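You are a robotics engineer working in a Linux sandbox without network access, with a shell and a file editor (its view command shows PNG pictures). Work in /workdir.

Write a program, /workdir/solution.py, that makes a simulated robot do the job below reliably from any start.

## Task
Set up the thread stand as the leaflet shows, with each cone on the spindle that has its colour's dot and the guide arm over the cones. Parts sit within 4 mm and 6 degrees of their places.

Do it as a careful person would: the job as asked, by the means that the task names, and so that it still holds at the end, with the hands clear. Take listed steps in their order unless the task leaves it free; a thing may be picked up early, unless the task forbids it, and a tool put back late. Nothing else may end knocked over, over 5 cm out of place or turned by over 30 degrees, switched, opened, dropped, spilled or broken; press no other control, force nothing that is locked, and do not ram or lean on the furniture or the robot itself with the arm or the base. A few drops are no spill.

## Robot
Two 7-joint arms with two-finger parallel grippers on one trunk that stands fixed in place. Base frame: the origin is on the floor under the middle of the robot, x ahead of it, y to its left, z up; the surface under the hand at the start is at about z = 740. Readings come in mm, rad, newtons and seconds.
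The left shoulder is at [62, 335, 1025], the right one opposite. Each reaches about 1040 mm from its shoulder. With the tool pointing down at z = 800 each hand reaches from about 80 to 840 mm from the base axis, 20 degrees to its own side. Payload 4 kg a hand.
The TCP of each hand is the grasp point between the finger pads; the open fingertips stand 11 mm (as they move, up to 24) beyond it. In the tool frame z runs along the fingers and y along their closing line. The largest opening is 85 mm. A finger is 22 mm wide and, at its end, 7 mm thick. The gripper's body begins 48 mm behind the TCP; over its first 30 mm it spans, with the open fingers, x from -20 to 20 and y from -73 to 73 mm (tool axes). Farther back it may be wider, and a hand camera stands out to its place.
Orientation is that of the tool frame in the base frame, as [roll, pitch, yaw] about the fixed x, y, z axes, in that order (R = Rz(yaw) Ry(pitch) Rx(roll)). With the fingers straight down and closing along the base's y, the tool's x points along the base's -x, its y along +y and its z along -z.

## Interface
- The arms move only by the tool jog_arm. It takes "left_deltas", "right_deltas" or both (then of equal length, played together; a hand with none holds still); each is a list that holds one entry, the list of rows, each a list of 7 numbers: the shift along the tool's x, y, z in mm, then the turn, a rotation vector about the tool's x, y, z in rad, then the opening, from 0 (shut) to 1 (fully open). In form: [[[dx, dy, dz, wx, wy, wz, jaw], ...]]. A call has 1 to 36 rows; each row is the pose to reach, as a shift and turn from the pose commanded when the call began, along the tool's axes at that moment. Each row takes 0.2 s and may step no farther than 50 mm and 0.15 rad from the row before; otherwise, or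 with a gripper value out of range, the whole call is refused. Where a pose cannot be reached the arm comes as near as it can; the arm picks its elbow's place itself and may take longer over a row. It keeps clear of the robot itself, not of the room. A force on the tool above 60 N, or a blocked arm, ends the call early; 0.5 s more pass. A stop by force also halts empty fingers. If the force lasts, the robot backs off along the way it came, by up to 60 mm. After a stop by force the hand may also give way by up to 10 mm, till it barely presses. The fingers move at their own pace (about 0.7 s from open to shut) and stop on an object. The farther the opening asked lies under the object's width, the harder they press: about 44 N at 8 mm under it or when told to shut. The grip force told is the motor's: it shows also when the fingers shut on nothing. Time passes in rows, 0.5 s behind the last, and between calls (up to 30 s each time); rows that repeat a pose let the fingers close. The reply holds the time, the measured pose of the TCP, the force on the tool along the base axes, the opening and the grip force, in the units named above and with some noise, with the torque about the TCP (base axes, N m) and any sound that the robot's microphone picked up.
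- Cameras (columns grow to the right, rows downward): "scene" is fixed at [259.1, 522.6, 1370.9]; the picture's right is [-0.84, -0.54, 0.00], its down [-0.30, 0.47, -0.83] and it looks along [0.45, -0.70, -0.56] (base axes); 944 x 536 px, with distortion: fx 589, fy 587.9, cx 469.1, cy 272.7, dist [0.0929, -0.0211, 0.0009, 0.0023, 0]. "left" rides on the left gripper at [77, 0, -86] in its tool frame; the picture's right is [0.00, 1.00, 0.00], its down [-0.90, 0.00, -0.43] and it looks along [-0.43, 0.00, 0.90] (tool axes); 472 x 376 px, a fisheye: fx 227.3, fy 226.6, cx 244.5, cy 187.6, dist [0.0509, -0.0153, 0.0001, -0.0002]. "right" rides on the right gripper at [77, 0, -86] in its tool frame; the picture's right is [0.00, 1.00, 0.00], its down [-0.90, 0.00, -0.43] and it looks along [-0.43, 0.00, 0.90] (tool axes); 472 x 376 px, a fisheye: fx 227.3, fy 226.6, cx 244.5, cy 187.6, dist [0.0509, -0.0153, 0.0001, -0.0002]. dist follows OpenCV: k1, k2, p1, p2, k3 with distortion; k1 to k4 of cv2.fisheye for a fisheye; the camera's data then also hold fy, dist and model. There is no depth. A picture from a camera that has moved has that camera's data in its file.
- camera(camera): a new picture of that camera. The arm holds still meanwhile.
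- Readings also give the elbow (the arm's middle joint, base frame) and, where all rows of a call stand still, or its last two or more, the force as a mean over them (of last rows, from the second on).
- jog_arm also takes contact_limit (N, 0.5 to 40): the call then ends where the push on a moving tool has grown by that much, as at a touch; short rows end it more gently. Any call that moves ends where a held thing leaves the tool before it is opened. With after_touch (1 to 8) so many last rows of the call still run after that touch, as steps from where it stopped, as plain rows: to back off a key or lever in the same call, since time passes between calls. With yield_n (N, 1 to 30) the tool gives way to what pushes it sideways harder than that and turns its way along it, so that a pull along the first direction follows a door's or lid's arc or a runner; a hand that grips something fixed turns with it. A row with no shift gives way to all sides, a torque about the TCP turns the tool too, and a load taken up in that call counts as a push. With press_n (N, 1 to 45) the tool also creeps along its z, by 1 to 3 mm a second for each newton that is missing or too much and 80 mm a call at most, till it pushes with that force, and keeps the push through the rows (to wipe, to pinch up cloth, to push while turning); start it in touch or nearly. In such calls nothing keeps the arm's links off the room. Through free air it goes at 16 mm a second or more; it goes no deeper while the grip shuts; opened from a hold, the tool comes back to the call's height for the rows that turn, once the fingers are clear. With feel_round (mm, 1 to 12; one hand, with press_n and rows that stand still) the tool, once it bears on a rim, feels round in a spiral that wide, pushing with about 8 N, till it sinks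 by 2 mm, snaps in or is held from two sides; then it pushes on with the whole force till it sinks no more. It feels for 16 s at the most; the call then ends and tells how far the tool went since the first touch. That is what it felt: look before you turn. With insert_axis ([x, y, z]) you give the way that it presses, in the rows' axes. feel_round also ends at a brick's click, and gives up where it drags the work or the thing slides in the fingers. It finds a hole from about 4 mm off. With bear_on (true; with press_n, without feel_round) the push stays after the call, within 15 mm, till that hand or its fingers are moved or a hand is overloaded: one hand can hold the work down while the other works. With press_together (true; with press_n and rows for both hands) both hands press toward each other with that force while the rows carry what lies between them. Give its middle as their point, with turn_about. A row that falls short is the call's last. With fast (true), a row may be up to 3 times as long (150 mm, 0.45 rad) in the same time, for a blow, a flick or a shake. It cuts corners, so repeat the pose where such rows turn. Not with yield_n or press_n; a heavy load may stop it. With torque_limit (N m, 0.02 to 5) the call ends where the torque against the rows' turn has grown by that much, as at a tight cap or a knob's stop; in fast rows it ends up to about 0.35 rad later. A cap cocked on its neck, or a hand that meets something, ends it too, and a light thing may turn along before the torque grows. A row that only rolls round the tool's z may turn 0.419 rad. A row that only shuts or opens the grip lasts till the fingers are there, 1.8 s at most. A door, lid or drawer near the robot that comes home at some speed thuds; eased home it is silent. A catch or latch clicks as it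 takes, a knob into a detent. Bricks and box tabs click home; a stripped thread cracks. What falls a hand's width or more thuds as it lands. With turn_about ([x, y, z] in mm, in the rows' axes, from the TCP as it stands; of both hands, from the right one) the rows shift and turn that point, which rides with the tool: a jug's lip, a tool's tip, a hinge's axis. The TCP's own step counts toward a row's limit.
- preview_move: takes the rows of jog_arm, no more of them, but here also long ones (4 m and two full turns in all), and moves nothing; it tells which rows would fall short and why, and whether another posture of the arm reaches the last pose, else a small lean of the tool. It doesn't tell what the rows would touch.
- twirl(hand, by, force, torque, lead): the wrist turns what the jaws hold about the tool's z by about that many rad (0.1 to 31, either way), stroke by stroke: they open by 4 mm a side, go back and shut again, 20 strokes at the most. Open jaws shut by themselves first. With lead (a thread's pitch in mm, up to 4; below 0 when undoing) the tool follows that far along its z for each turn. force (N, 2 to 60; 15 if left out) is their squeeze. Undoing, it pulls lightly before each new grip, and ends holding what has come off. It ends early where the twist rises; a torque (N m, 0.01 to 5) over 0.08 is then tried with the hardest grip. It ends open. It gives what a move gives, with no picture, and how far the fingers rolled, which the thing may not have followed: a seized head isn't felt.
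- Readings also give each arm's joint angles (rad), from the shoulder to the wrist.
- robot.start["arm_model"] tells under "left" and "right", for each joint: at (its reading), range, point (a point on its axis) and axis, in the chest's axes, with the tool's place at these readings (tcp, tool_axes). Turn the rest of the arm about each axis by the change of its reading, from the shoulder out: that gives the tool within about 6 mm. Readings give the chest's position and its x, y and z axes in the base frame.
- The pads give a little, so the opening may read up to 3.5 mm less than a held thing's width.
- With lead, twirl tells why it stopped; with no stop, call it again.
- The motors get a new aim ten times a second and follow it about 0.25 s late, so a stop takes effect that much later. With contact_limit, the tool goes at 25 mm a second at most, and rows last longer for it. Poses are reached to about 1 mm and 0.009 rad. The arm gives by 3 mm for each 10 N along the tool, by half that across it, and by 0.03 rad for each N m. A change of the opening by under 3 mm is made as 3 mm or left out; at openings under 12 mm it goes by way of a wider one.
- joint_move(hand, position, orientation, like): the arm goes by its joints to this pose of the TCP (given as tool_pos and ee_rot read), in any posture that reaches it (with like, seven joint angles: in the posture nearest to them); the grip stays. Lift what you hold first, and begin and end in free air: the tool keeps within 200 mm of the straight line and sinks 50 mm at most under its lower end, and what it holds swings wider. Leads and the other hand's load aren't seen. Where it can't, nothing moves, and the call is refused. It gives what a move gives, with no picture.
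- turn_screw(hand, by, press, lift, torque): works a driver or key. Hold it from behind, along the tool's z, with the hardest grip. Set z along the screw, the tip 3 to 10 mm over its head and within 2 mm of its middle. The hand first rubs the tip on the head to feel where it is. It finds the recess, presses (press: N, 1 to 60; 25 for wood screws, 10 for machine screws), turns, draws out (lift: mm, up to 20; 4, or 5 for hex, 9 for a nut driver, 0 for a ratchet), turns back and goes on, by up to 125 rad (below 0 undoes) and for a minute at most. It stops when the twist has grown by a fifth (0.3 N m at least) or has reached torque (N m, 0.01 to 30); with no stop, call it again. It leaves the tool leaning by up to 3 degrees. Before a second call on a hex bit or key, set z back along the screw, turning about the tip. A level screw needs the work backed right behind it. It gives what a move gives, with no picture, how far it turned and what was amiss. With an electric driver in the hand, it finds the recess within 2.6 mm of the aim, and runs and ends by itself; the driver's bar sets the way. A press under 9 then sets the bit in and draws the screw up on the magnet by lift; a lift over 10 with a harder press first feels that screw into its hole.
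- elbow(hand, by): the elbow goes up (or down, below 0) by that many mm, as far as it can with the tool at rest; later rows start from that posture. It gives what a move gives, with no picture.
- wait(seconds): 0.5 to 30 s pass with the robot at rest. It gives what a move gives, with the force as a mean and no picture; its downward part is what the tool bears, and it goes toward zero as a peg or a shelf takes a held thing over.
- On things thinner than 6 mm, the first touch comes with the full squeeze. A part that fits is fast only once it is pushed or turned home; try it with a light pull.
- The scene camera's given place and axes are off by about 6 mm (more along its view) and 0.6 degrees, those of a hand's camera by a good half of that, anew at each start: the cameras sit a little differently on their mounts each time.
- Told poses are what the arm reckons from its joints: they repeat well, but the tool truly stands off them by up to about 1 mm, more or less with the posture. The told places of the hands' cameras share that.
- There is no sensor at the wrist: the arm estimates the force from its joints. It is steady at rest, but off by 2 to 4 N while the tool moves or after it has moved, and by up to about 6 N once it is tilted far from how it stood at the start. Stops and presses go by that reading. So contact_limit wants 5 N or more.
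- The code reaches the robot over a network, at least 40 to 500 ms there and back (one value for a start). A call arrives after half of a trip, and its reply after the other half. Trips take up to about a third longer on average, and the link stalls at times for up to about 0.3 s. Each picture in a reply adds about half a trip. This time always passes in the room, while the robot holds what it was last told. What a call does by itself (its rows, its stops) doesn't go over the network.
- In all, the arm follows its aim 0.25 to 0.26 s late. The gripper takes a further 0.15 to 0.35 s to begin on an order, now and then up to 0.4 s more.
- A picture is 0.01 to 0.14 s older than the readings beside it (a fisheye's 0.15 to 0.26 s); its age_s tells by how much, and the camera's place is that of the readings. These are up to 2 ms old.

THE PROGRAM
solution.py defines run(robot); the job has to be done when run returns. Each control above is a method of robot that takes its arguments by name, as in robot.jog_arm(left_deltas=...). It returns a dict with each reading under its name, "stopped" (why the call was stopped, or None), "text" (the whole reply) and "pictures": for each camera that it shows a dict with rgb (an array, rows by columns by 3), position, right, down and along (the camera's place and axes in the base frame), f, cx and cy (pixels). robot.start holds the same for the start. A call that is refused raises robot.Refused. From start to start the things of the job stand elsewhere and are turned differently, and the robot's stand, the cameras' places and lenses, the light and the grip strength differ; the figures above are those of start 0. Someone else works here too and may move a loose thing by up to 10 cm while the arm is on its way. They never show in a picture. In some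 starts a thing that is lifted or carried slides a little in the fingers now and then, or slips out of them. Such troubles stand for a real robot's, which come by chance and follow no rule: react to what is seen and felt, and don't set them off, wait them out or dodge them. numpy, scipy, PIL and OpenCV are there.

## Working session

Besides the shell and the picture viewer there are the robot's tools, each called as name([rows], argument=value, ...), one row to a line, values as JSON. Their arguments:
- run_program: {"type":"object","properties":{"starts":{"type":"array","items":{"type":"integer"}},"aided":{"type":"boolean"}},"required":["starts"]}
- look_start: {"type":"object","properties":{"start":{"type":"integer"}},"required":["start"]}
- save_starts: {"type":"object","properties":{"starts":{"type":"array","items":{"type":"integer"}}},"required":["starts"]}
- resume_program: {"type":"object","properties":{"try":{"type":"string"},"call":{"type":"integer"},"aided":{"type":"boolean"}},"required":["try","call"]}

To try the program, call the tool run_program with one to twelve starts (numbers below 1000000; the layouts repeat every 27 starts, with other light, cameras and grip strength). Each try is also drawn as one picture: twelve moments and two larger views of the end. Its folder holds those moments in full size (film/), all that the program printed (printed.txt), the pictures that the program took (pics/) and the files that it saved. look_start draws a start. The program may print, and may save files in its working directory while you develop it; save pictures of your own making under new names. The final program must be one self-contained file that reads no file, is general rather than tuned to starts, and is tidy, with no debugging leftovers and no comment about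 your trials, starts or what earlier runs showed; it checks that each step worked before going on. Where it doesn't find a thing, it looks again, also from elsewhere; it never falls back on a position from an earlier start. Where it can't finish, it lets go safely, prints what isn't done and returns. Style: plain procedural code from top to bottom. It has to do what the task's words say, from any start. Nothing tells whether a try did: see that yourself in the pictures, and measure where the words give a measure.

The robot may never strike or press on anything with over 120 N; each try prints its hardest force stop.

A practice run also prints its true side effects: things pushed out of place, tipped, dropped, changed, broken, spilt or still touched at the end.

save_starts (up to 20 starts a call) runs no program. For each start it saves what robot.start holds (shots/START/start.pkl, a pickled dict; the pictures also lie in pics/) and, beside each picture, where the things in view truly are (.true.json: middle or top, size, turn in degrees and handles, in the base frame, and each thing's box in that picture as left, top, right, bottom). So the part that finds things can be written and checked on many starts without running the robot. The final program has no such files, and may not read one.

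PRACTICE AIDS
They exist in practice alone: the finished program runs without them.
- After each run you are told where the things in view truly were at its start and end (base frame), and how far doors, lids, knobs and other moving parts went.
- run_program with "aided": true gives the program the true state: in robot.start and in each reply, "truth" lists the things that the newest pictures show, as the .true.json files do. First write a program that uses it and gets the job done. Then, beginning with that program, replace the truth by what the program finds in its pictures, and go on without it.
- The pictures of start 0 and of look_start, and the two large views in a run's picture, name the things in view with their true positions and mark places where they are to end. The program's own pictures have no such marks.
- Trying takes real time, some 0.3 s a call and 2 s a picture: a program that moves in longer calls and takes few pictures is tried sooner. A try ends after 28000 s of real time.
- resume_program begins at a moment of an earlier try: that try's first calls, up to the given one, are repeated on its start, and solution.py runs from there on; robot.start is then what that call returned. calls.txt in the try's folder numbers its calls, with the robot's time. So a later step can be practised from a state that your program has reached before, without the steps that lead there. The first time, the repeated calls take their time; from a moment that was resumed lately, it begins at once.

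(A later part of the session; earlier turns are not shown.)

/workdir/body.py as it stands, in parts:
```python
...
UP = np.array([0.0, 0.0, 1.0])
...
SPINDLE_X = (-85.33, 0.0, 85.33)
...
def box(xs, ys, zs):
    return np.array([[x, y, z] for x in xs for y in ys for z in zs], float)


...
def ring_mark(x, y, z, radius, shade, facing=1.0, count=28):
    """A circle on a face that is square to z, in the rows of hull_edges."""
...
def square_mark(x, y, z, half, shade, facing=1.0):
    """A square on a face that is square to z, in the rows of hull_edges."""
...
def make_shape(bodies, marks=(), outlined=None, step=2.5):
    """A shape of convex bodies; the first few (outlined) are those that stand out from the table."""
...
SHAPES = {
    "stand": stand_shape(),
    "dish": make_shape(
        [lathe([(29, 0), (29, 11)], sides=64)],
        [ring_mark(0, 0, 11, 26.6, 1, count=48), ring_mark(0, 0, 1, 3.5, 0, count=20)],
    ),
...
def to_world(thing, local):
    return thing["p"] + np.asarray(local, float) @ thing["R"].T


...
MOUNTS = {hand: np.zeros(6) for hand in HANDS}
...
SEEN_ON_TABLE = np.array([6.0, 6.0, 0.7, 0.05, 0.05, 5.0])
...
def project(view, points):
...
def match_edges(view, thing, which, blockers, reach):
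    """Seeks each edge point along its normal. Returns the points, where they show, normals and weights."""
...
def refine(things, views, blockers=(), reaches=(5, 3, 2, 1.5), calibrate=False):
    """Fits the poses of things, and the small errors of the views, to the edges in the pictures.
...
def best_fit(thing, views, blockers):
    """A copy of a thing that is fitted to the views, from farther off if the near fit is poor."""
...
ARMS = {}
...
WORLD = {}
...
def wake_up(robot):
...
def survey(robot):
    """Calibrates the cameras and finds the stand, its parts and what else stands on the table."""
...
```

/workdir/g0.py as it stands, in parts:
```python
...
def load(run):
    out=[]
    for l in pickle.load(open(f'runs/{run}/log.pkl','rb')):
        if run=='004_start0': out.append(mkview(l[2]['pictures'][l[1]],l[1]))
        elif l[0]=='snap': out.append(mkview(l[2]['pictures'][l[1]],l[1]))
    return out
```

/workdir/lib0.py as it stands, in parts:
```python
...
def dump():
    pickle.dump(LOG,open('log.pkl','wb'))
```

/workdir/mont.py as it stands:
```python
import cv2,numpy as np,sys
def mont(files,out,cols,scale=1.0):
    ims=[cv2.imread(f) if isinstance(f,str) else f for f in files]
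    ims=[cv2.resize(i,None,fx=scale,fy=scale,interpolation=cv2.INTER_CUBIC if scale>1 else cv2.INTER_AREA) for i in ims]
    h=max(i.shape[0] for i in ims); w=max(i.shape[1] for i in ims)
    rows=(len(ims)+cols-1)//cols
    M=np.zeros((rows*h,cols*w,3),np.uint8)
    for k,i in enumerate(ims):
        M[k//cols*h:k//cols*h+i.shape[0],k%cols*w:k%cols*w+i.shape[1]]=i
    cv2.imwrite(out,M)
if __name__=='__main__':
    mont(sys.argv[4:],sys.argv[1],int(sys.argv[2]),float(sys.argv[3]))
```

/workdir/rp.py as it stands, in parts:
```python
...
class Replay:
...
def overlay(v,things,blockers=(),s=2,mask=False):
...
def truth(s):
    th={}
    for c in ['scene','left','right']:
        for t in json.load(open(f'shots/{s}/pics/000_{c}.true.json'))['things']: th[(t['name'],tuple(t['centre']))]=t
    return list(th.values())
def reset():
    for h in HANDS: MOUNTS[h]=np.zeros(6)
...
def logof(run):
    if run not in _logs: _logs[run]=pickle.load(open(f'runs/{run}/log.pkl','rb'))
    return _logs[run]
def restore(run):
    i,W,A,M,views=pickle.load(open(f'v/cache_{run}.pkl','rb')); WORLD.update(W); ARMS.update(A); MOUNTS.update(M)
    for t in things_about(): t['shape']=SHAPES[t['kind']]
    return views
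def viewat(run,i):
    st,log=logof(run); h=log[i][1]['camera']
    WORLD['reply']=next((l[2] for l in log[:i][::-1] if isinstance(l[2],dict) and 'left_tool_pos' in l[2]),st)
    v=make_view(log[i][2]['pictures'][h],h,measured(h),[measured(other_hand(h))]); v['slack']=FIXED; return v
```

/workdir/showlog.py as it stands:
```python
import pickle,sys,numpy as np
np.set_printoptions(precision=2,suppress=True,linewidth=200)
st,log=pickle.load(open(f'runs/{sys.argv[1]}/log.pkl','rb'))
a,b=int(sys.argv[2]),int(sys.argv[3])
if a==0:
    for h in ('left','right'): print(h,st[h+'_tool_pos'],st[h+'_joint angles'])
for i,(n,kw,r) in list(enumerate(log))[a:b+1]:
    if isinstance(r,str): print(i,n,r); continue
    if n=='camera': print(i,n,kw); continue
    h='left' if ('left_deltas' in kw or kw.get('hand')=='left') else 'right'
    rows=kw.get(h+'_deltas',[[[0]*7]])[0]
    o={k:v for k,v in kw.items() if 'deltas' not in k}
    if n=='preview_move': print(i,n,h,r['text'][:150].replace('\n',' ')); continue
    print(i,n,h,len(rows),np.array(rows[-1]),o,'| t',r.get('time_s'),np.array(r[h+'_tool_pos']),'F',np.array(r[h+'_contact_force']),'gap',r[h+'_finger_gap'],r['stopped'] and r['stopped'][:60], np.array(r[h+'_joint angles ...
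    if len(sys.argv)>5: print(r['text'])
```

```bash
cd /workdir && cat > /tmp/t.py <<'E'
import pickle,numpy as np,sys
from scipy.spatial.transform import Rotation
np.set_printoptions(precision=1,suppress=True,linewidth=200)
for s,lo in ((6,230),(9,225)):
    st,log=pickle.load(open(f'/workdir/runs/010_start{s}/log.pkl','rb'))
    prev=st
    for i,(n,kw,r) in enumerate(log):
        if isinstance(r,dict) and 'left_tool_pos' in r:
            if n=='jog_arm' and i>lo and kw.get('contact_limit')==7 and prev['left_finger_gap']+prev['right_finger_gap']<110 :
                h='left' if 'left_deltas' in kw else 'right'
                R=Rotation.from_euler('xyz',r[h+'_ee_rot']).as_matrix()
                if r[h+'_tool_pos'][2]>850: print(s,i,np.array(prev[h+'_tool_pos']),np.array(r[h+'_tool_pos']),np.degrees(r[h+'_ee_rot']),np.subtract(r[h+'_contact_force'],prev[h+'_contact_force']),r[h+'_gripper_force'])
            prev=r
E
python3 /tmp/t.py; python3 showlog.py 010_start1 268 273 j;  python3 rv.py 010_start9 331 335 514 516 | tail -3
```

```text
6 239 [ 711.3 -136.8  954.6] [ 711.8 -136.9  948.4] [ 180.   55. -172.] [-0.3  0.8  1.8] 36.2
6 245 [ 712.  -135.9  955.6] [ 711.6 -137.3  948.3] [ 179.2   55.2 -172.6] [-2.   0.6  1.5] 36.6
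6 250 [ 711.3 -137.4  955.5] [ 711.2 -137.6  948.5] [ 179.6   54.  -172. ] [-1.2 -0.1  2.6] 36.6
6 256 [ 712.4 -136.1  955.8] [ 712.4 -136.3  948.4] [ 179.4   54.7 -172.1] [-0.1 -0.2  2. ] 36.7
6 263 [ 712.2 -138.   955. ] [ 712.4 -138.4  948.4] [ 178.9   55.1 -172.7] [-0.4 -0.6  0.8] 37.2
6 270 [ 712.5 -134.6  955.7] [ 712.3 -134.9  948.5] [-179.3   54.8 -171.2] [ 1.3 -0.5  2.1] 36.5
6 304 [ 712.1 -136.7  954.6] [ 712.8 -137.2  948.6] [ 179.5   54.9 -172.4] [ 0.5 -0.4  1.3] 37.1
6 309 [ 711.3 -136.9  954.5] [ 711.1 -136.8  948.2] [ 179.8   56.  -171.8] [1.7 0.  0.5] 37.0
6 316 [ 709.8 -136.3  955. ] [ 709.5 -137.4  948.4] [-179.5   55.7 -171.7] [-0.2  1.   1.2] 36.8
6 322 [ 712.3 -137.1  955.4] [ 712.4 -137.3  948.1] [-180.    56.  -171.6] [ 0.5 -0.8  1.3] 37.0
6 329 [ 710.6 -137.5  954.6] [ 710.7 -137.6  948.1] [-179.6   56.3 -171.4] [ 0.5 -0.4  1.5] 36.1
6 335 [ 710.  -134.8  955.8] [ 710.5 -134.9  948.2] [-179.6   56.3 -171.4] [ 0.4 -0.6  3.2] 37.4
6 369 [ 709.9 -136.9  953.5] [ 710.5 -137.1  917.7] [ 179.4   56.2 -172.4] [ 0.  -1.5  5. ] 37.3
9 228 [657.  -36.3 950. ] [657.4 -36.7 943.6] [-179.8   64.6 -158.3] [0.  0.1 1.7] 20.7
9 234 [656.7 -37.1 950.6] [657.  -37.1 943.8] [-178.6   64.1 -157.6] [-0.2  0.1  1.7] 20.4
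9 242 [656.5 -37.5 951. ] [656.2 -37.8 943.7] [-178.7   64.7 -157.2] [-0.5  0.2  2. ] 20.5
9 249 [658.9 -36.  950.4] [659.5 -35.7 944. ] [-179.4   63.7 -158.2] [0.2 0.1 0.2] 20.5
9 254 [658.5 -36.8 950.5] [658.8 -37.  943.4] [-179.4   64.9 -158.2] [0.5 0.5 2. ] 21.1
9 261 [657.8 -35.9 950.2] [658.4 -35.4 943.6] [-179.    64.8 -157.8] [ 0.9 -0.9  0.7] 21.2
9 297 [655.2 -36.9 949. ] [655.4 -36.  908.3] [-179.5   66.6 -158.1] [1.7 0.6 1.5] 20.5
9 333 [ 678.2  -27.3 1002.9] [678.2 -26.4 995. ] [-179.9  -15.9   21.4] [ 0.3 -0.7  2.7] 20.9
9 339 [ 678.   -26.9 1001.9] [678.2 -26.7 995. ] [180.  -16.   21.2] [-1.1  0.3  0.9] 20.8
9 343 [ 679.1  -27.2 1001.6] [679.6 -26.7 995. ] [180.  -16.   21.2] [0.8 1.  1.8] 20.7
9 348 [ 677.3  -27.6 1002.1] [677.1 -27.9 995.1] [-180.   -16.3   21.2] [ 0.  -1.1  1.4] 20.8
9 354 [ 678.5  -25.7 1002. ] [678.6 -25.2 995. ] [180.  -15.8  20.7] [-0.7  1.7  1.9] 21.2
9 360 [ 679.2  -28.3 1001.6] [679.3 -28.5 994.8] [180.  -16.4  21.7] [ 0.  -0.6  2. ] 21.1
9 395 [ 683.5  -25.  1004. ] [684.1 -24.7 994.5] [-179.8  -15.6   20.3] [ 0.8 -0.7  1.1] 20.2
9 401 [ 682.9  -25.8 1001.4] [683.2 -25.6 994.4] [-179.9  -14.6   20.3] [-1.   0.1 -0.1] 21.0
9 408 [ 685.   -25.5 1001. ] [685.9 -24.8 994.4] [-179.9  -14.2   20.3] [-0.7  0.   0.5] 21.4
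9 414 [ 683.1  -26.7 1000.9] [683.2 -26.1 994.3] [-180.   -14.3   20.8] [-1.  -0.3  0.3] 21.1
9 419 [ 682.4  -24.8 1001.6] [682.4 -24.5 994.4] [-179.9  -14.5   20.3] [ 0.3 -0.6  1.3] 20.6
9 424 [ 683.7  -26.6 1002.5] [683.6 -26.4 994.3] [-179.9  -14.9   20.8] [-0.5 -0.5  2. ] 21.3
9 457 [ 683.7  -25.1 1001.2] [684.4 -24.8 994. ] [-179.9  -14.8   21.5] [-0.5  0.3 -1.2] 21.6
9 461 [ 683.6  -25.4 1000.7] [683.8 -25.  994.1] [-179.5  -14.8   20.9] [ 0.6 -0.4  2.9] 20.7
9 467 [ 684.7  -24.3 1000.2] [684.8 -23.9 994.3] [-179.5  -15.1   20.9] [0.4 1.3 2.8] 20.3
9 472 [ 683.7  -25.7 1001.1] [683.5 -25.2 994.1] [-180.   -15.1   21. ] [-2.7  1.3 -0.7] 20.9
9 479 [ 683.8  -23.8 1001.2] [684.  -23.4 994.1] [-180.   -14.6   21. ] [ 0.  -1.5  0.9] 21.3
9 486 [ 684.8  -27.3 1000.8] [684.5 -26.7 994.1] [-179.5  -14.8   20.9] [ 0.  -1.   1.6] 20.9
9 518 [673.8 -28.9 996.7] [674.3 -28.1 972.9] [-179.5  -19.1   20.9] [ 2.5 -1.1  0. ] 20.4
268 preview_move right every row is in reach
269 jog_arm right 27 [ 59.88  -3.32 -89.08  -1.06   0.55  -1.7    0.44] {} | t 535.5 [ 579.4  -81.6 1022.9] F [-0.6  0.2 -2. ] gap 36.7 None [ 0.12  1.1  -0.65  0.36  0.03  2.05 -1.14]
270 preview_move right right hand would fall short: row 1 (row 1: joint 6 at its end (1 is at the shoulder); short by 23.0 mm and 0.244 rad; another posture of the arm reach
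271 jog_arm right 16 [ 62.14 333.96 -52.79  -0.19   0.58  -0.6    1.  ] {} | t 539.4 [ 449.9 -400.4 1029.3] F [ 0.4  0.7 -1.3] gap 85.1 None [-0.78  0.34 -0.82  1.62  0.26  1.3  -0.07]
272 joint_move right 1 [0 0 0 0 0 0 0] {'hand': 'right', 'position': [450.0, -400.0, 1030.0], 'orientation': [3.141592653589793, 0.0, 0.0], 'like': [-0.18, 0.25, 0.0, 1.65, 0.0, 1.25, -0.18]} | t 541.6 [ 449.8 -399.6 1029.8] F [-2.1  0.5 -1.1] gap 85.1 None [-0.42  0.25 -0.31  1.63  0.08  1.27  0.1 ]
273 preview_move right every row is in reach
end of log
```

View /workdir/v/a.png

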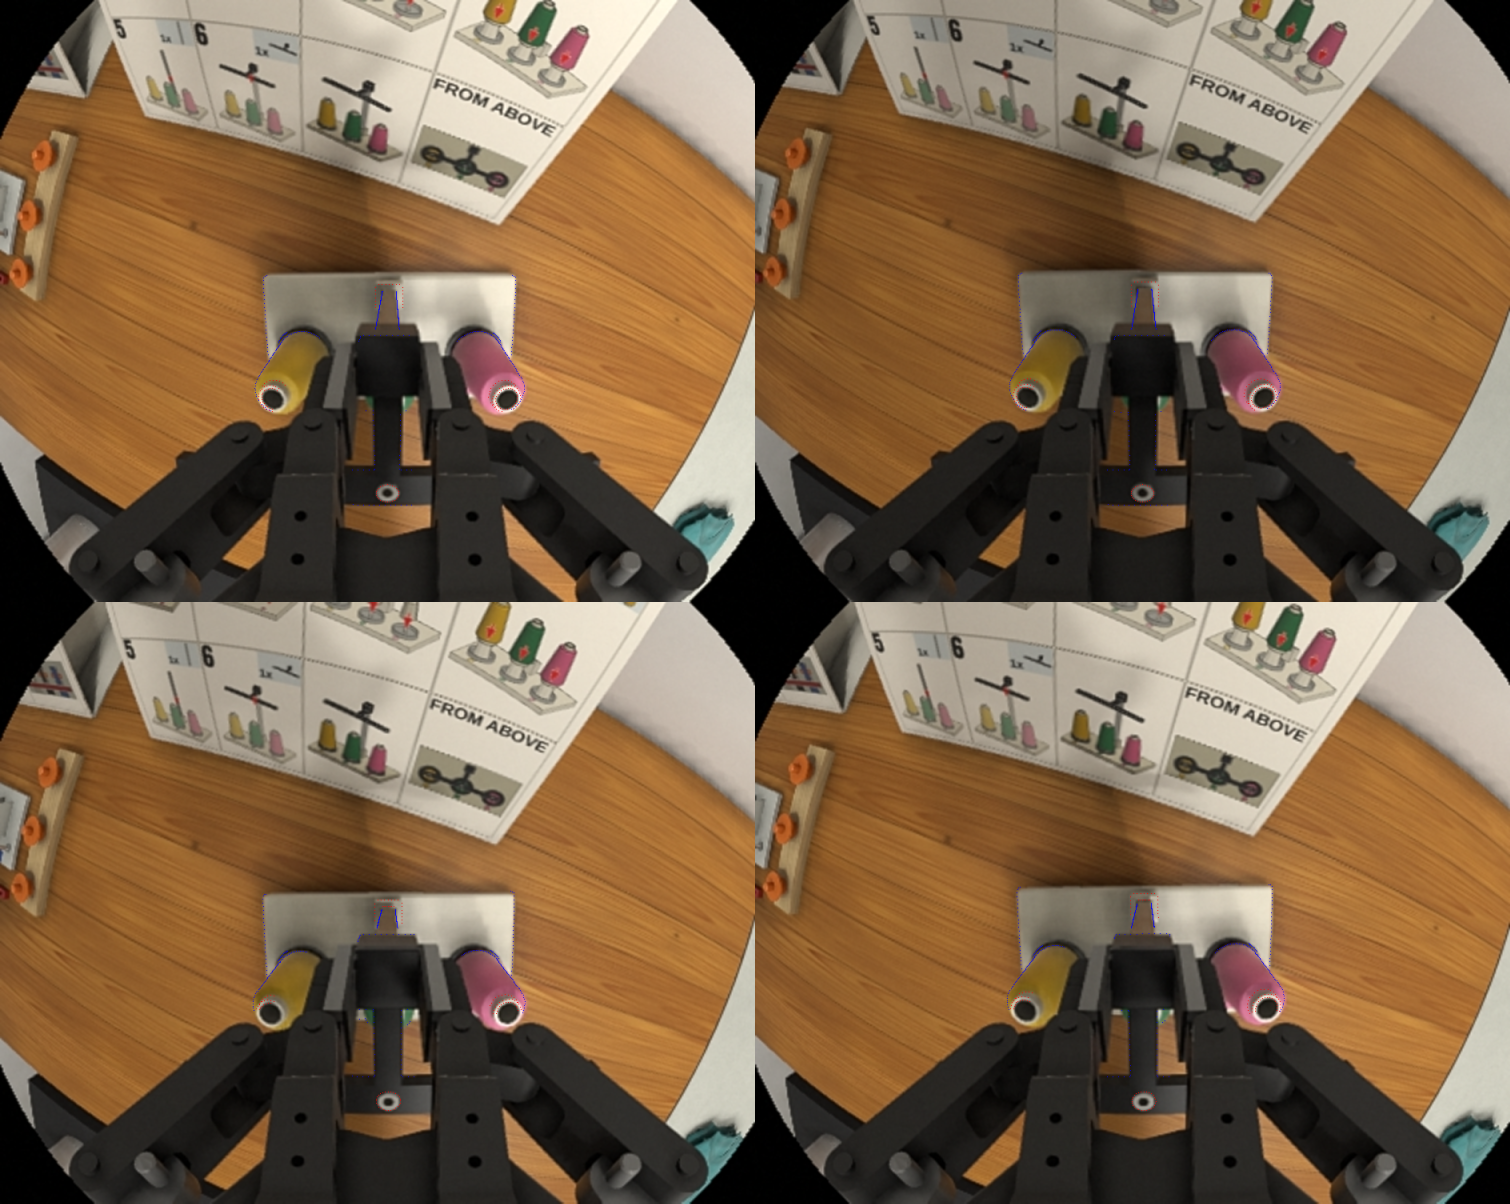

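```bash
cd /workdir && sed -n 159,215p runs/010_start9/detail.txt | cut -c1-110; sed -n 294,312p runs/010_start9/detail.txt | cut -c1-110; python3 rv.py 010_start9 325 331 392 511 514 516 c180,150,310,330 | tail -3
```

```text
guide [ 504.59 -300.63  740.  ] right 0.8 91 21 20 True 318
   locate guide [ 0.88 -0.87  0.6 ] 0.69 104 320
   locate guide [ 0.02 -3.96  1.17] 0.64 74 322
   gap 22.1 20.3 [ 0.67  0.05 -0.08] [1.7, 0.3, -0.7]
   hold [-0.88  0.42  1.97] [-0.06  2.49 -0.1 ] 0.66 61 22.1 326
   hold [0.6  0.12 0.03] [ 0.06  0.91 -0.14] 0.75 68 22.1 328
   stand [ 2.61  0.75 -0.36] -0.01 0.89 68
   seen mast [ -0.1   48.42 118.  ] [-0.09 -0.    0.2 ] 0.84 134 328
   lined 4.93 [ 0.15  0.05 -0.06] [ 0.03 -0.12 -0.02]
   hold [ 0.74 -0.17 -0.84] [0.05 0.79 0.1 ] 0.75 67 22.1 331
   stand [-0.39  0.14  0.08] -0.02 0.9 62
   seen mast [ -0.03  48.13 118.  ] [ 0.1  -0.02  0.02] 0.89 126 331
   lined 1.3 [-0.05  0.11 -0.47] [-0.14  0.04 -0.15]
  [333] stop: the force on the tool changed by as much
   lowered 19.57 [3.7, 1.6, 0.4]
   hold [-0.15  0.08 -0.02] [ 0.04  0.09 -0.01] 0.73 65 22.1 335
   stand [-0.15 -0.2  -0.04] -0.05 0.93 64
   seen mast [ -0.    48.09 118.  ] [ 0.13 -0.01 -0.01] 0.93 136 335
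   lined 0.85 [ 0.08 -0.46  0.08] [-0.11  0.11 -0.05]
  [339] stop: the force on the tool changed by as much
   lowered 20.02 [3.0, -0.6, -0.1]
   hold [-0.11 -0.18 -0.02] [ 0.06 -0.07  0.02] 0.73 65 22.1 341
   stand [0.25 0.06 0.01] 0.25 0.9 63
   seen mast [  0.06  47.91 118.  ] [0.25 0.04 0.  ] 0.82 122 341
   lined 0.42 [0.28 0.03 0.31] [-0.06 -0.07  0.21]
  [343] stop: the force on the tool changed by as much
   lowered 19.99 [3.7, 1.1, 1.7]
   hold [0.16 0.03 0.06] [ 0.04  0.09 -0.01] 0.74 66 22.1 345
   stand [ 0.05 -0.01 -0.07] -0.18 0.93 63
   seen mast [  0.02  48.07 118.  ] [ 0.16 -0.   -0.06] 0.85 123 345
   lined 0.76 [ 0.09 -0.13 -0.25] [-0.19  0.07 -0.06]
  [348] stop: the force on the tool changed by as much
   lowered 20.17 [1.5, -0.7, 2.2]
   hold [-0.18  0.24 -0.04] [-0.01 -0.06 -0.09] 0.7 64 22.1 350
   stand [-0.18  0.02  0.16] 0.05 0.96 67
   seen mast [  0.12  48.22 118.  ] [ 0.06 -0.01 -0.29] 0.73 112 350
   lined 1.86 [-0.16 -0.33  0.29] [-0.11  0.08  0.21]
  [354] stop: the force on the tool changed by as much
   lowered 19.71 [1.6, -0.1, 1.0]
   hold [ 0.24 -0.18  0.09] [0.04 0.11 0.07] 0.74 66 22.1 356
   stand [ 0.42  0.21 -0.07] 0.06 0.87 60
   seen mast [ -0.02  47.98 118.  ] [0.2  0.02 0.13] 0.82 120 356
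   lined 1.53 [-0.37  0.03  0.05] [-0.07  0.05 -0.28]
  [360] stop: the force on the tool changed by as much
   lowered 19.88 [1.7, 0.8, 0.6]
guide [ 504.42 -300.68  740.21] right 0.8 90 22 20 True 379
   locate guide [ 0.04 -0.6   0.58] 0.72 108 380
   locate guide [ 0.3  -0.36  0.91] 0.61 88 382
   gap 22.1 20.8 [-0.21  0.02 -0.19] [4.6, 0.0, -0.6]
   hold [-4.66  0.6   0.64] [ 0.04  1.13 -0.33] 0.54 40 22.1 386
   hold [-0.81  0.04  0.5 ] [ 0.04  3.03 -0.14] 0.65 51 22.1 388
   stand [-0.45 -0.18  0.22] -0.16 0.82 56
   seen mast [  0.01  48.19 118.  ] [ 0.08 -0.05 -0.21] 0.86 133 388
   lined 3.87 [ 0.79 -0.2  -0.07] [ 0.14  0.24 -0.19]
   hold [ 0.51  0.05 -0.12] [-0.03  0.05 -0.12] 0.62 53 22.1 392
   stand [ 0.41  0.19 -0.09] 0.04 0.89 63
   seen mast [ -0.01  48.25 118.  ] [ 0.04 -0.06 -0.18] 0.71 110 392
guide [ 504.21 -296.88  740.18] right 0.8 89 21 20 True 505
   locate guide [ 0.15 -0.89  0.54] 0.76 116 506
   locate guide [0.14 0.07 0.85] 0.57 82 508
   gap 22.1 20.7 [ 0.09 -0.11 -0.16] [3.0, -1.0, 1.6]
   hold [-0.23  0.67 -0.53] [ 0.03 -1.37 -0.27] 0.53 39 22.1 512
   hold [ 4.22  0.49 -2.37] [-0.08  1.63 -0.06] 0.78 64 22.1 514
   stand [0.05 0.06 0.05] -0.08 0.86 59
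   seen mast [  0.13  48.01 118.  ] [ 0.2   0.02 -0.22] 0.84 97 514
   lined 5.61 [-0.28  0.36 -0.18] [-0.11  0.27  0.13]
   hold [ 0.23 -0.12 -0.15] [-0.02  0.85  0.05] 0.74 59 22.1 516
   stand [-0.63  0.04 -0.03] -0.04 0.88 57
   seen mast [  0.14  48.19 118.  ] [0.1  0.13 0.09] 0.95 124 516
   lined 1.33 [-0.17  0.14  0.41] [-0.19 -0.28  0.11]
  [518] stop: the force on the tool changed by as much
   lowered 2.8 [5.6, -2.0, 1.2]
   stand [0.94 0.03 0.02] 0.06 0.9 70
   seen guide [ -0.01  46.95 199.17] [ 0.12  0.15 -0.03] 0.73 110 521
end of log
```

View /workdir/v/a.png

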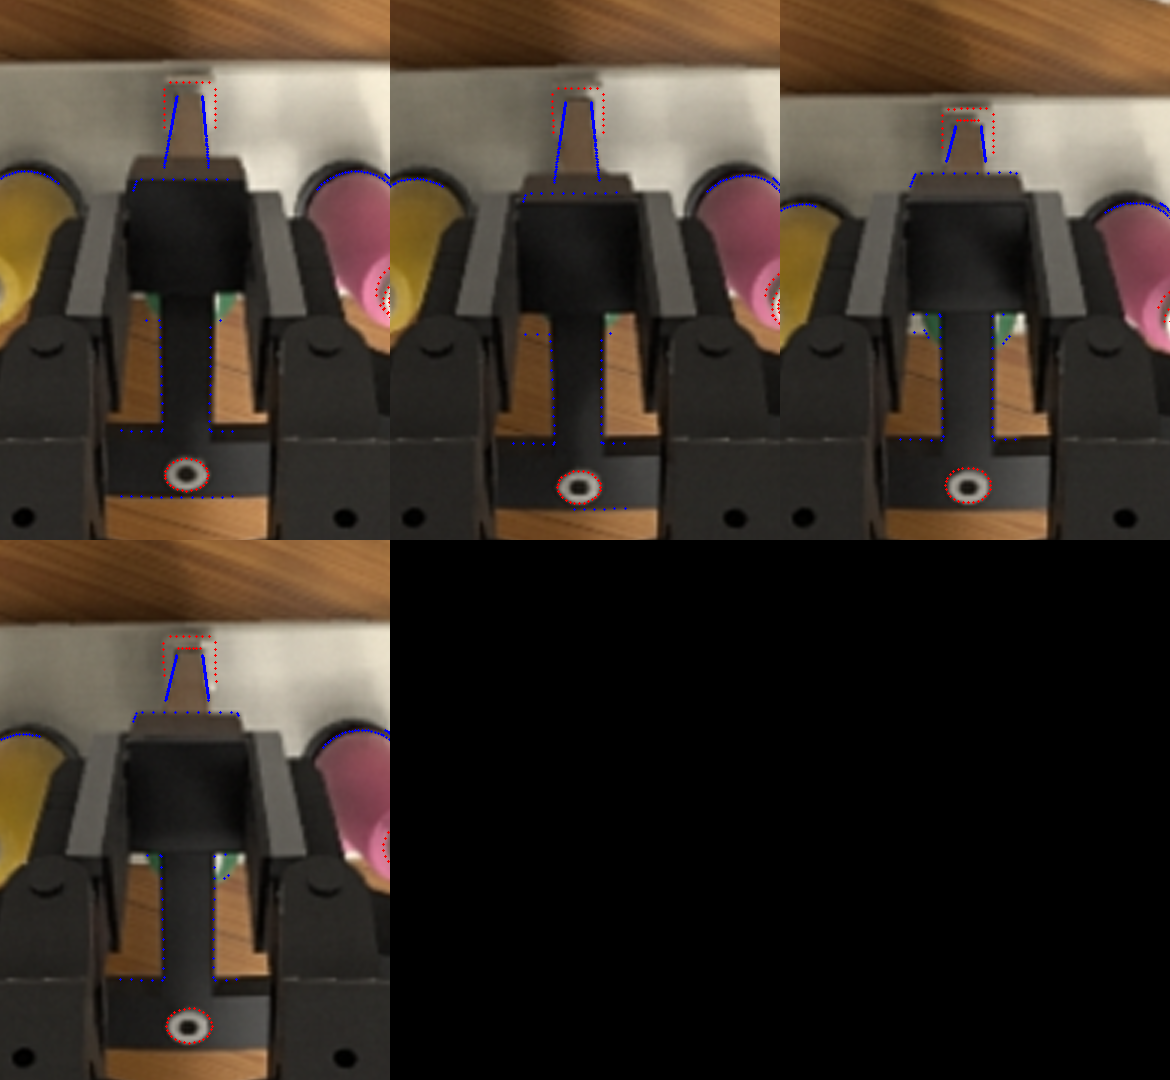

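```bash
cd /workdir
python3 - <<'E'
exec(open('/workdir/rp.py').read())
for t in truth(9):
    if 'guide arm' in t['name'] or 'mast' in t['name']: print(t)
ims=[]
for run,idx in (('010_start9',(305,307,320,322)),('010_start2',(276,278,291,293)),('010_start5',(229,231)),('010_start10',(330,332))):
    st,log=logof(run)
    for i in idx:
        while log[i][0]!='camera': i+=1
        print(run,i)
        ims.append(cv2.resize(np.clip((log[i][2]['pictures'][log[i][1]['camera']]['rgb'][40:340,90:400,::-1]/255.)**0.7*255,0,255).astype(np.uint8),None,fx=1.25,fy=1.25,interpolation=cv2.INTER_CUBIC))
mont(ims,'v/a.png',4,1.0)
E
```

```text
{'name': 'square mast', 'centre': [466.0, 20.0, 746.0], 'size': [12.0, 12.0, 200.0], 'yaw': 146.0, 'tilt': 90, 'foot_top_z': [740.0, 752.0], 'box': [296, 94, 416, 126]}
{'name': 'guide arm', 'centre': [649.0, -371.0, 753.0], 'size': [200.0, 81.0, 26.0], 'yaw': 85.0, 'tilt': 0, 'foot_top_z': [740.0, 766.0], 'box': [85, 192, 180, 238]}
010_start9 305
010_start9 307
010_start9 320
010_start9 322
010_start2 276
010_start2 278
010_start2 291
010_start2 293
010_start5 230
010_start5 234
010_start10 330
010_start10 332
```

View /workdir/v/a.png

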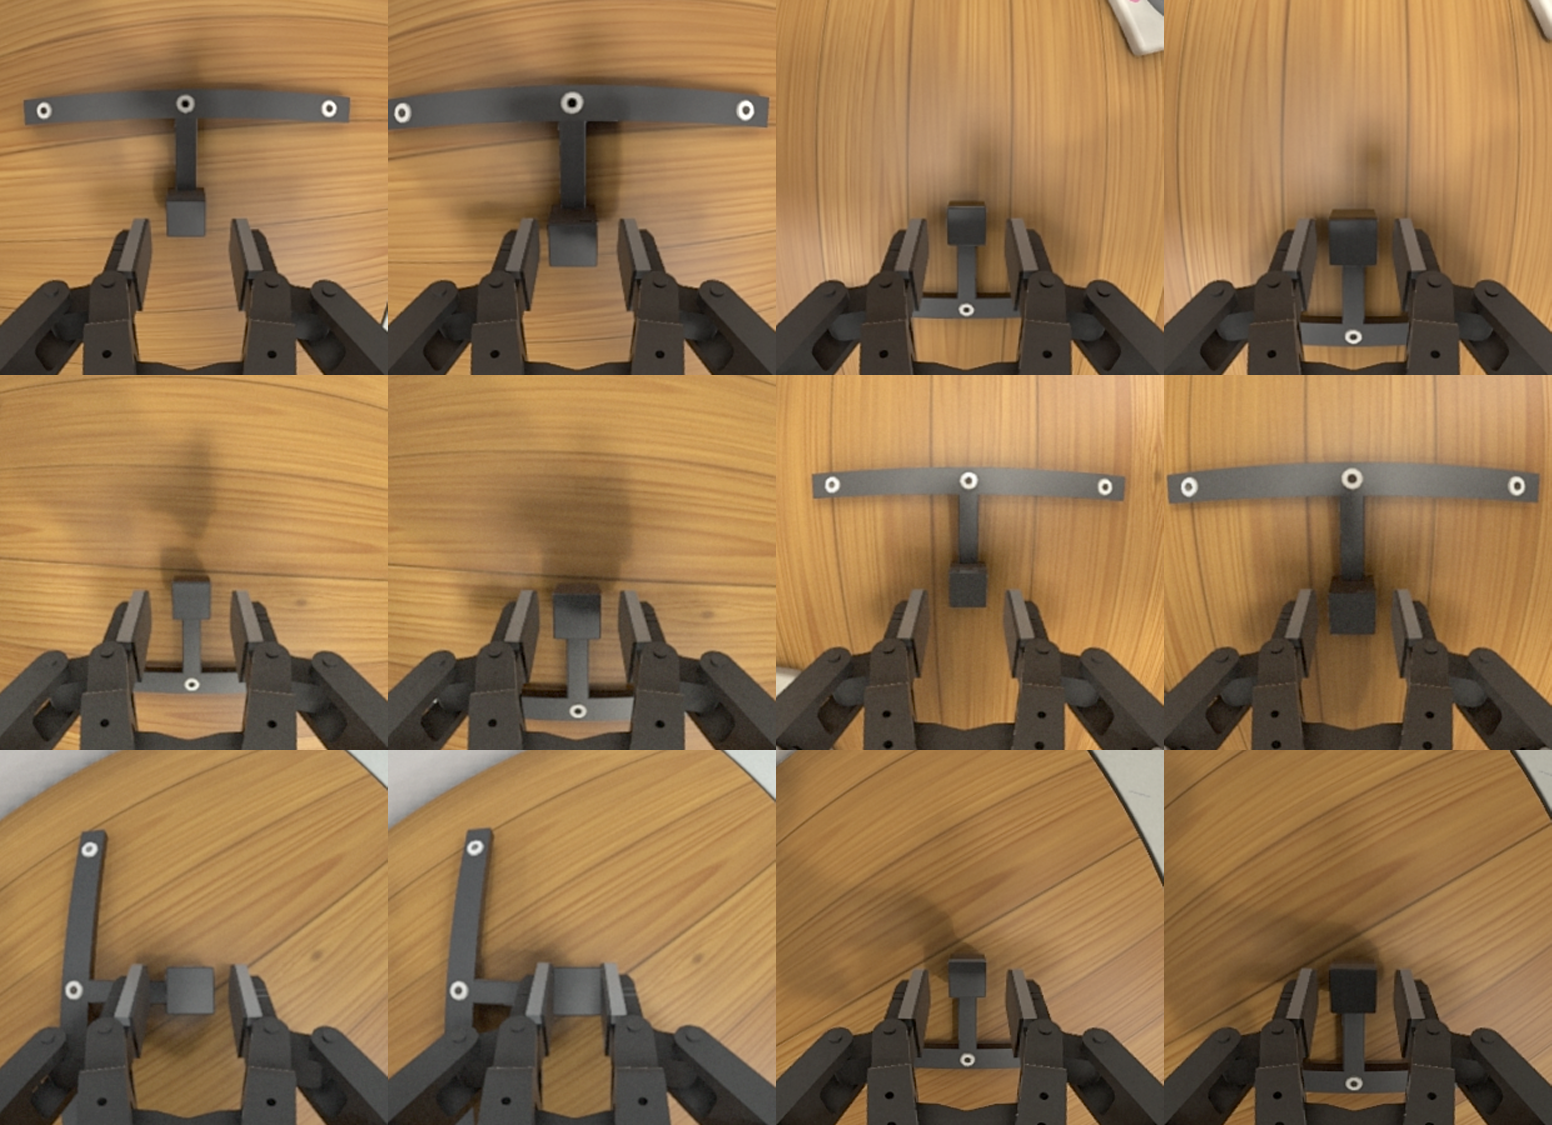

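```bash
cd /workdir && cat >> rp.py <<'E'
def cached(run):
    import io,contextlib
    if not os.path.exists(f'v/cache_{run}.pkl'):
        reset(); rb=Replay(run)
        class S: log=[]
        WORLD['spy']=S; wake_up(rb)
        with contextlib.redirect_stdout(io.StringIO()): views=survey(rb)
        pickle.dump((rb.i,{k:v for k,v in WORLD.items() if k!='spy'},ARMS,MOUNTS,views),open(f'v/cache_{run}.pkl','wb'))
    class S: log=[]
    WORLD['spy']=S
    return restore(run)
E
nproc; for s in 0 1 2 3 5 6 7 8 9 10; do (python3 -c "
exec(open('/workdir/rp.py').read())
cached('010_start$s')" &) ; done; sleep 100; ls v/*.pkl
```

```text
2
v/cache_007_start4.pkl
v/cache_008_start4.pkl
v/cache_009_start19.pkl
v/cache_010_start9.pkl
v/shots.pkl
v/w0.pkl
v/w17.pkl
v/w20.pkl
v/w22.pkl
v/w23.pkl
v/w25.pkl
v/w26.pkl
v/w4.pkl
v/w8.pkl
```

```bash
cd /workdir && python3 showlog.py 010_start1 269 269 j t | grep -v '^left\|^chest\|^right_'; python3 showlog.py 010_start6 383 400 | cut -c1-170; python3 - <<'E'
import pickle,glob,re,collections
c=collections.Counter()
for f in glob.glob('/workdir/runs/010_*/log.pkl'):
    st,log=pickle.load(open(f,'rb'))
    for n,kw,r in log:
        if isinstance(r,dict) and n!='preview_move':
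            for l in r['text'].split('\n'):
                if not re.match(r'(left_|right_|time_s|chest|left joints|right joints)',l): c[re.sub(r'[-\d.]+','#',l)[:230]]+=1
for k,v in c.most_common(20): print(v,k)
E
ls v/cache*
```

```text
269 jog_arm right 27 [ 59.88  -3.32 -89.08  -1.06   0.55  -1.7    0.44] {} | t 535.5 [ 579.4  -81.6 1022.9] F [-0.6  0.2 -2. ] gap 36.7 None [ 0.12  1.1  -0.65  0.36  0.03  2.05 -1.14]
time_s: 535.5
right hand out of reach, approached as far as the arm can: row 15 (row 15: joint 6 at its end (1 is at the shoulder); short by 7.0 mm and 0.087 rad)
right joints allow a turn about the tool's z of: [1.92, -4.189]
383 jog_arm right 14 [-4.98 -9.17 -1.81  0.36  0.   -0.98  1.  ] {} | t 732.5 [ 739.2 -123.7  941.8] F [-2.  -0.1 -0.6] gap 85.1 None 
384 camera {'camera': 'right'}
385 jog_arm left 21 [70.   60.    0.   -0.   -0.    1.57  1.  ] {} | t 737.9 [ 519.8  339.7 1031.3] F [-0.6  1.6 -0.4] gap 85.1 None 
386 camera {'camera': 'left'}
387 jog_arm left 23 [ -40.   -130.      0.      0.25    0.25   -1.56    1.  ] {} | t 743.2 [ 649.7  379.3 1030.7] F [-0.8 -1.1 -0.5] gap 85.1 None 
388 camera {'camera': 'left'}
389 jog_arm left 9 [-190.21  -20.    -61.8     0.     -0.31   -0.      1.  ] {} | t 745.7 [ 449.4  398.9 1031.7] F [-0.7 -0.1 -1.9] gap 85.1 None 
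390 camera {'camera': 'left'}
391 jog_arm right 17 [-216.15 -160.24 -174.45    0.04   -0.35   -0.24    1.  ] {} | t 749.7 [ 519.3 -340.1 1030.6] F [-1.4 -1.1 -0.5] gap 85.1 None 
392 camera {'camera': 'right'}
393 jog_arm right 23 [-40.   130.     0.    -0.25   0.25   1.56   1.  ] {} | t 755.2 [ 649.4 -380.6 1031. ] F [-1.5 -0.1 -0.8] gap 85.1 None 
394 camera {'camera': 'right'}
395 jog_arm right 9 [-190.21   20.    -61.8    -0.     -0.31    0.      1.  ] {} | t 757.7 [ 449.2 -399.8 1030. ] F [-1.4 -0.3 -1.2] gap 85.1 None 
396 camera {'camera': 'right'}
397 jog_arm left 14 [190.   310.    -0.    -0.     0.31   0.     1.  ] {} | t 761.2 [ 639.8   89.1 1030.4] F [ 0.8 -0.5 -2.1] gap 85.1 None 
398 camera {'camera': 'left'}
399 jog_arm left 11 [-228.25   20.    -74.16    0.     -0.31   -0.      1.  ] {} | t 764.0 [ 399.7   68.9 1031.2] F [0.9 0.8 0. ] gap 85.1 None 
400 camera {'camera': 'left'}
1028 taken
52 stopped in row # (right hand): the force on the tool changed by as much as was asked; the commanded pose now lies on the row's line, as far along as the tool got
26 stopped in row # (left hand): the force on the tool changed by as much as was asked; the commanded pose now lies on the row's line, as far along as the tool got
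6 left hand out of reach, approached as far as the arm can: row # (row #: joint # at its end (# is at the shoulder); short by # mm and # rad)
3 stopped in row # (left hand): the held thing left the tool; the commanded pose is now the measured one
2 heard: thud
1 stopped in row # (right hand): the held thing left the tool; the commanded pose is now the measured one
1 right hand out of reach, approached as far as the arm can: row # (row #: joint # at its end (# is at the shoulder); short by # mm and # rad)
v/cache_007_start4.pkl
v/cache_008_start4.pkl
v/cache_009_start19.pkl
v/cache_010_start0.pkl
v/cache_010_start1.pkl
v/cache_010_start10.pkl
v/cache_010_start2.pkl
v/cache_010_start3.pkl
v/cache_010_start5.pkl
v/cache_010_start6.pkl
v/cache_010_start7.pkl
v/cache_010_start8.pkl
v/cache_010_start9.pkl
```

```bash
cd /workdir && cat > t15.py <<'E'
exec(open('/workdir/rp.py').read())
from scipy.optimize import minimize
def line_marks(a,b,step=2.5):
    a,b=np.array(a,float),np.array(b,float); L=np.linalg.norm(b-a); d=(b-a)/L; n=int(np.ceil(L/step))
    return np.array([np.r_[a+(k+.5)/n*(b-a),d,np.cross(d,UP),UP,0,0,0,0] for k in range(n)])
def shape(cap=11,caph=26,bw=7.5,bt=8,sw=5.5,st=8,by=-62.5,er=5.2,ez=8.3):
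    bodies=[box((-100,100),(by-bw,by+bw),(0,bt)),box((-sw,sw),(by,0),(0,st)),box((-cap,cap),(-cap,cap),(0,caph))]
    marks=[ring_mark(x,by,ez,er,-1) for x in SPINDLE_X]+[square_mark(0,0,caph,cap,0)]
    marks+=[line_marks((sg*8,by+bw,bt),(sg*100,by+bw,bt)) for sg in(1,-1)]+[line_marks((-100,by-bw,bt),(100,by-bw,bt))]
    marks+=[line_marks((sg*sw,by+bw+2,st),(sg*sw,-cap-2,st)) for sg in (1,-1)]
    return make_shape(bodies,marks)
if __name__=='__main__':
    data=[]
    for run,idx in (('010_start9',(305,307)),('010_start2',(276,278)),('010_start5',(230,)),('010_start10',(330,332)),('010_start7',(235,237)),('010_start1',(276,278))):
        cached(run); g=[t for t in WORLD['loose'] if t['kind']=='guide'][0]
        for i in idx:
            while logof(run)[1][i][0]!='camera': i+=1
            v=viewat(run,i); data.append((run,i,v,g,dict(MOUNTS)))
    pickle.dump(data,open('v/gd.pkl','wb'))
    for name,sh in (('old',SHAPES['guide']),('new',shape())):
        ims=[]
        for run,i,v,g,M in data:
            MOUNTS.update(M)
            t=best_fit(dict(g,shape=sh,slack=SEEN_ON_TABLE),[v],[])
            print(name,run,i,t['p']-g['p'],round(t['fit'],2),t['support'])
            c=project(v,to_world(t,[0,-25,10])).astype(int); im=overlay(v,[t],s=5)
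            if (run[-1],i) in (('9',307),('5',230),('0',332)): ims.append(im[max(c[1]*5-450,0):c[1]*5+450,c[0]*5-250:c[0]*5+250])
    mont(ims,'v/a.png',3,1.0)
E
python3 t15.py
```

```text
old 010_start9 305 [-0.05 -0.02  1.07] 0.68 230
old 010_start9 307 [-0.2   0.1   1.01] 0.58 195
old 010_start2 276 [-0.66 -0.57  0.52] 0.71 109
old 010_start2 278 [-0.92 -0.57  0.49] 0.57 71
old 010_start5 230 [-0.38  0.8   0.72] 0.76 145
old 010_start10 330 [-2.5   0.56  0.24] 0.77 117
old 010_start10 332 [-1.99  0.46  0.34] 0.62 78
old 010_start7 235 [ 0.5  -0.46  1.15] 0.88 159
old 010_start7 237 [ 0.81 -0.55  1.05] 0.75 141
old 010_start1 277 [ 0.04 -0.23  0.75] 0.65 94
old 010_start1 281 [-0.04 -9.57  0.35] 0.59 44
new 010_start9 305 [-0.02  0.12  1.03] 0.69 382
new 010_start9 307 [-0.22 -0.05  1.12] 0.59 323
new 010_start2 276 [-0.52 -0.25  0.46] 0.73 183
new 010_start2 278 [-0.41 -0.44 -0.25] 0.69 141
new 010_start5 230 [-0.5   0.41  1.13] 0.72 222
new 010_start10 330 [-1.73  0.57  0.76] 0.83 205
new 010_start10 332 [-1.46  0.58  0.41] 0.8 156
new 010_start7 235 [ 0.77 -0.41  0.78] 0.86 258
new 010_start7 237 [ 1.1  -0.43  0.7 ] 0.7 214
new 010_start1 277 [ 0.4  -0.24  0.73] 0.65 150
new 010_start1 281 [ 0.52 -2.27 -0.31] 0.55 84
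```

View /workdir/v/a.png

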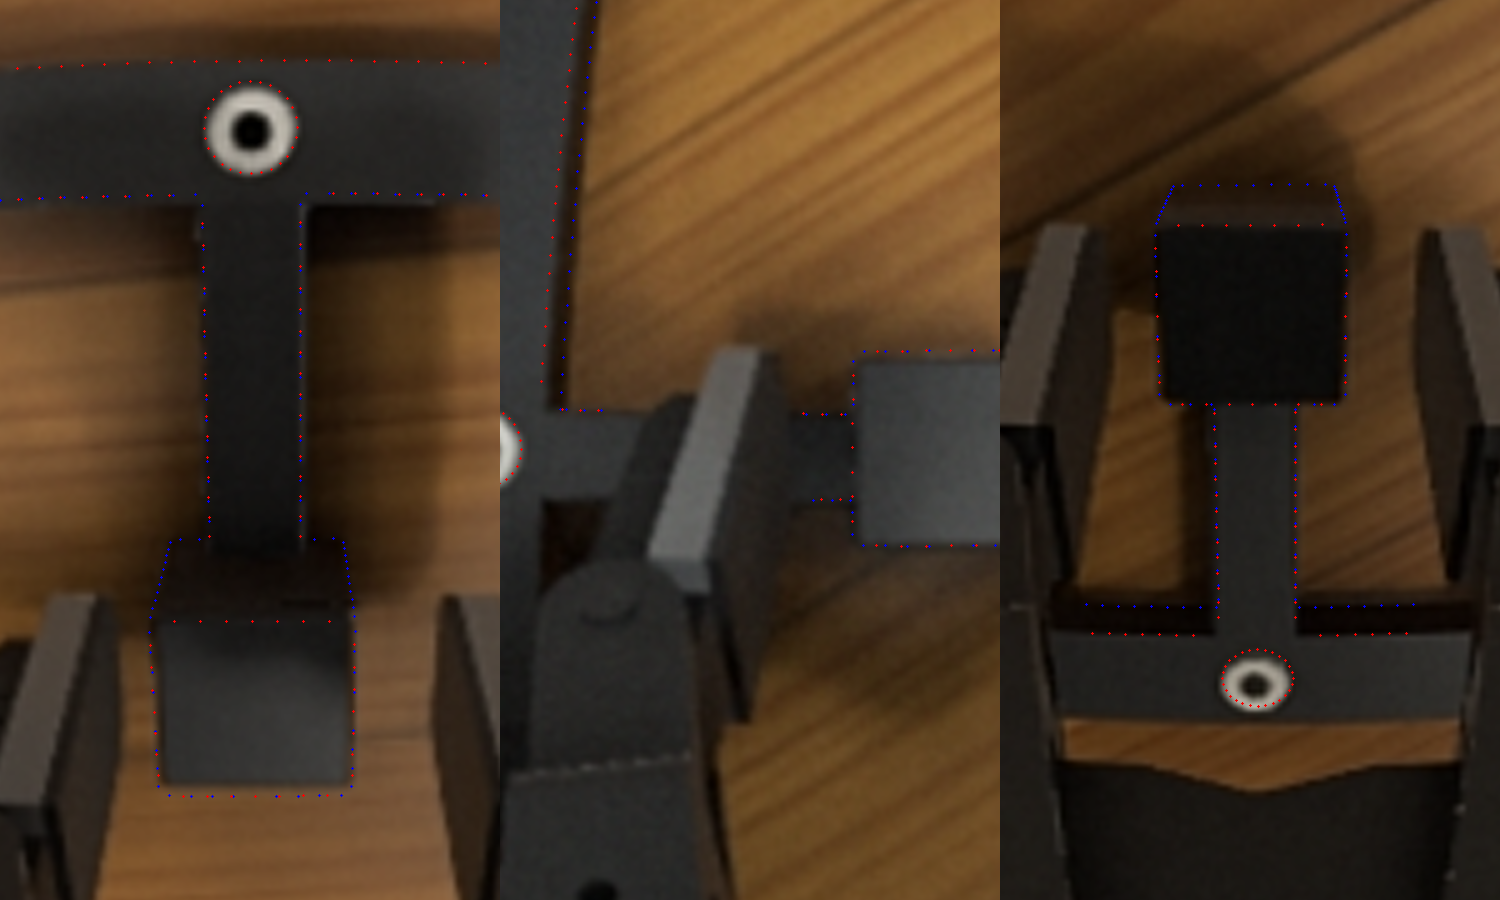

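```bash
cd /workdir && cat > t16.py <<'E'
__name__='x'
exec(open('/workdir/t15.py').read())
data=pickle.load(open('v/gd.pkl','rb'))
P=dict(cap=11,caph=26,bw=8,bt=10,sw=6,st=10,by=-62,er=5.0,ez=10.3)
poses=[dict(d[3]) for d in data]
def score(P,keep=False):
    sh=shape(**P); tot=0; n=0
    for k,(run,i,v,g,M) in enumerate(data):
        MOUNTS.update(M)
        t=dict(poses[k],shape=sh,slack=SEEN_ON_TABLE); t.pop('was',None)
        if keep: t=best_fit(t,[v],[]); poses[k]=t
        else: refine([t],[v],[],(2,))
        for w in ('outline','marks'):
            loc,tg,nr,wt=match_edges(v,t,w,[],2)
            e=((tg-project(v,to_world(t,loc)))*nr).sum(1); tot+=(wt*np.exp(-e**2/0.7)).sum(); n+=len(e)
    return tot/n
best=score(P,True); print(best)
for step in (1.0,0.5,0.25):
    for k in P:
        for sg in (1,-1):
            moved=False
            while True:
                Q=dict(P); Q[k]+=sg*step; s=score(Q)
                if s>best+1e-4: best,P,moved=s,Q,True
                else: break
            if moved: break
    best=score(P,True); print(step,round(best,3),P,[round(t['fit'],2) for t in poses],flush=True)
print([round(t['p'][2]-740,1) for t in poses])
ims=[]
for (run,i,v,g,M),t in zip(data,poses):
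    MOUNTS.update(M); c=project(v,to_world(t,[0,-25,10])).astype(int); im=overlay(v,[t],s=5)
    if (run[-1],i) in (('9',307),('5',230),('0',332)): ims.append(im[max(c[1]*5-450,0):c[1]*5+450,c[0]*5-250:c[0]*5+250])
mont(ims,'v/a.png',3,0.8)
E
time python3 t16.py
```

```text
0.7326803034457319
1.0 0.753 {'cap': 11, 'caph': 26, 'bw': 8, 'bt': 9.0, 'sw': 6, 'st': 10, 'by': -62, 'er': 5.0, 'ez': 9.3} [np.float64(0.94), np.float64(0.95), np.float64(0.9), np.float64(0.8), np.float64(0.96), np.float64(0.91), np.float64(0.82), np.float64(0.98), np.float64(0.92), np.float64(0.84), np.float64(0.48)]
0.5 0.767 {'cap': 11, 'caph': 25.0, 'bw': 8, 'bt': 8.5, 'sw': 6, 'st': 10, 'by': -62, 'er': 5.0, 'ez': 9.3} [np.float64(0.94), np.float64(0.96), np.float64(0.89), np.float64(0.8), np.float64(0.96), np.float64(0.91), np.float64(0.82), np.float64(0.98), np.float64(0.94), np.float64(0.86), np.float64(0.51)]
0.25 0.767 {'cap': 11, 'caph': 25.0, 'bw': 8, 'bt': 8.5, 'sw': 6, 'st': 10, 'by': -62, 'er': 5.0, 'ez': 9.05} [np.float64(0.94), np.float64(0.95), np.float64(0.9), np.float64(0.81), np.float64(0.96), np.float64(0.92), np.float64(0.81), np.float64(0.99), np.float64(0.94), np.float64(0.87), np.float64(0.53)]
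[np.float64(1.2), np.float64(0.9), np.float64(1.2), np.float64(-0.0), np.float64(-0.1), np.float64(0.8), np.float64(1.4), np.float64(0.8), np.float64(0.4), np.float64(1.3), np.float64(1.4)]
real	0m7.881s
user	0m7.978s
sys	0m0.152s
```

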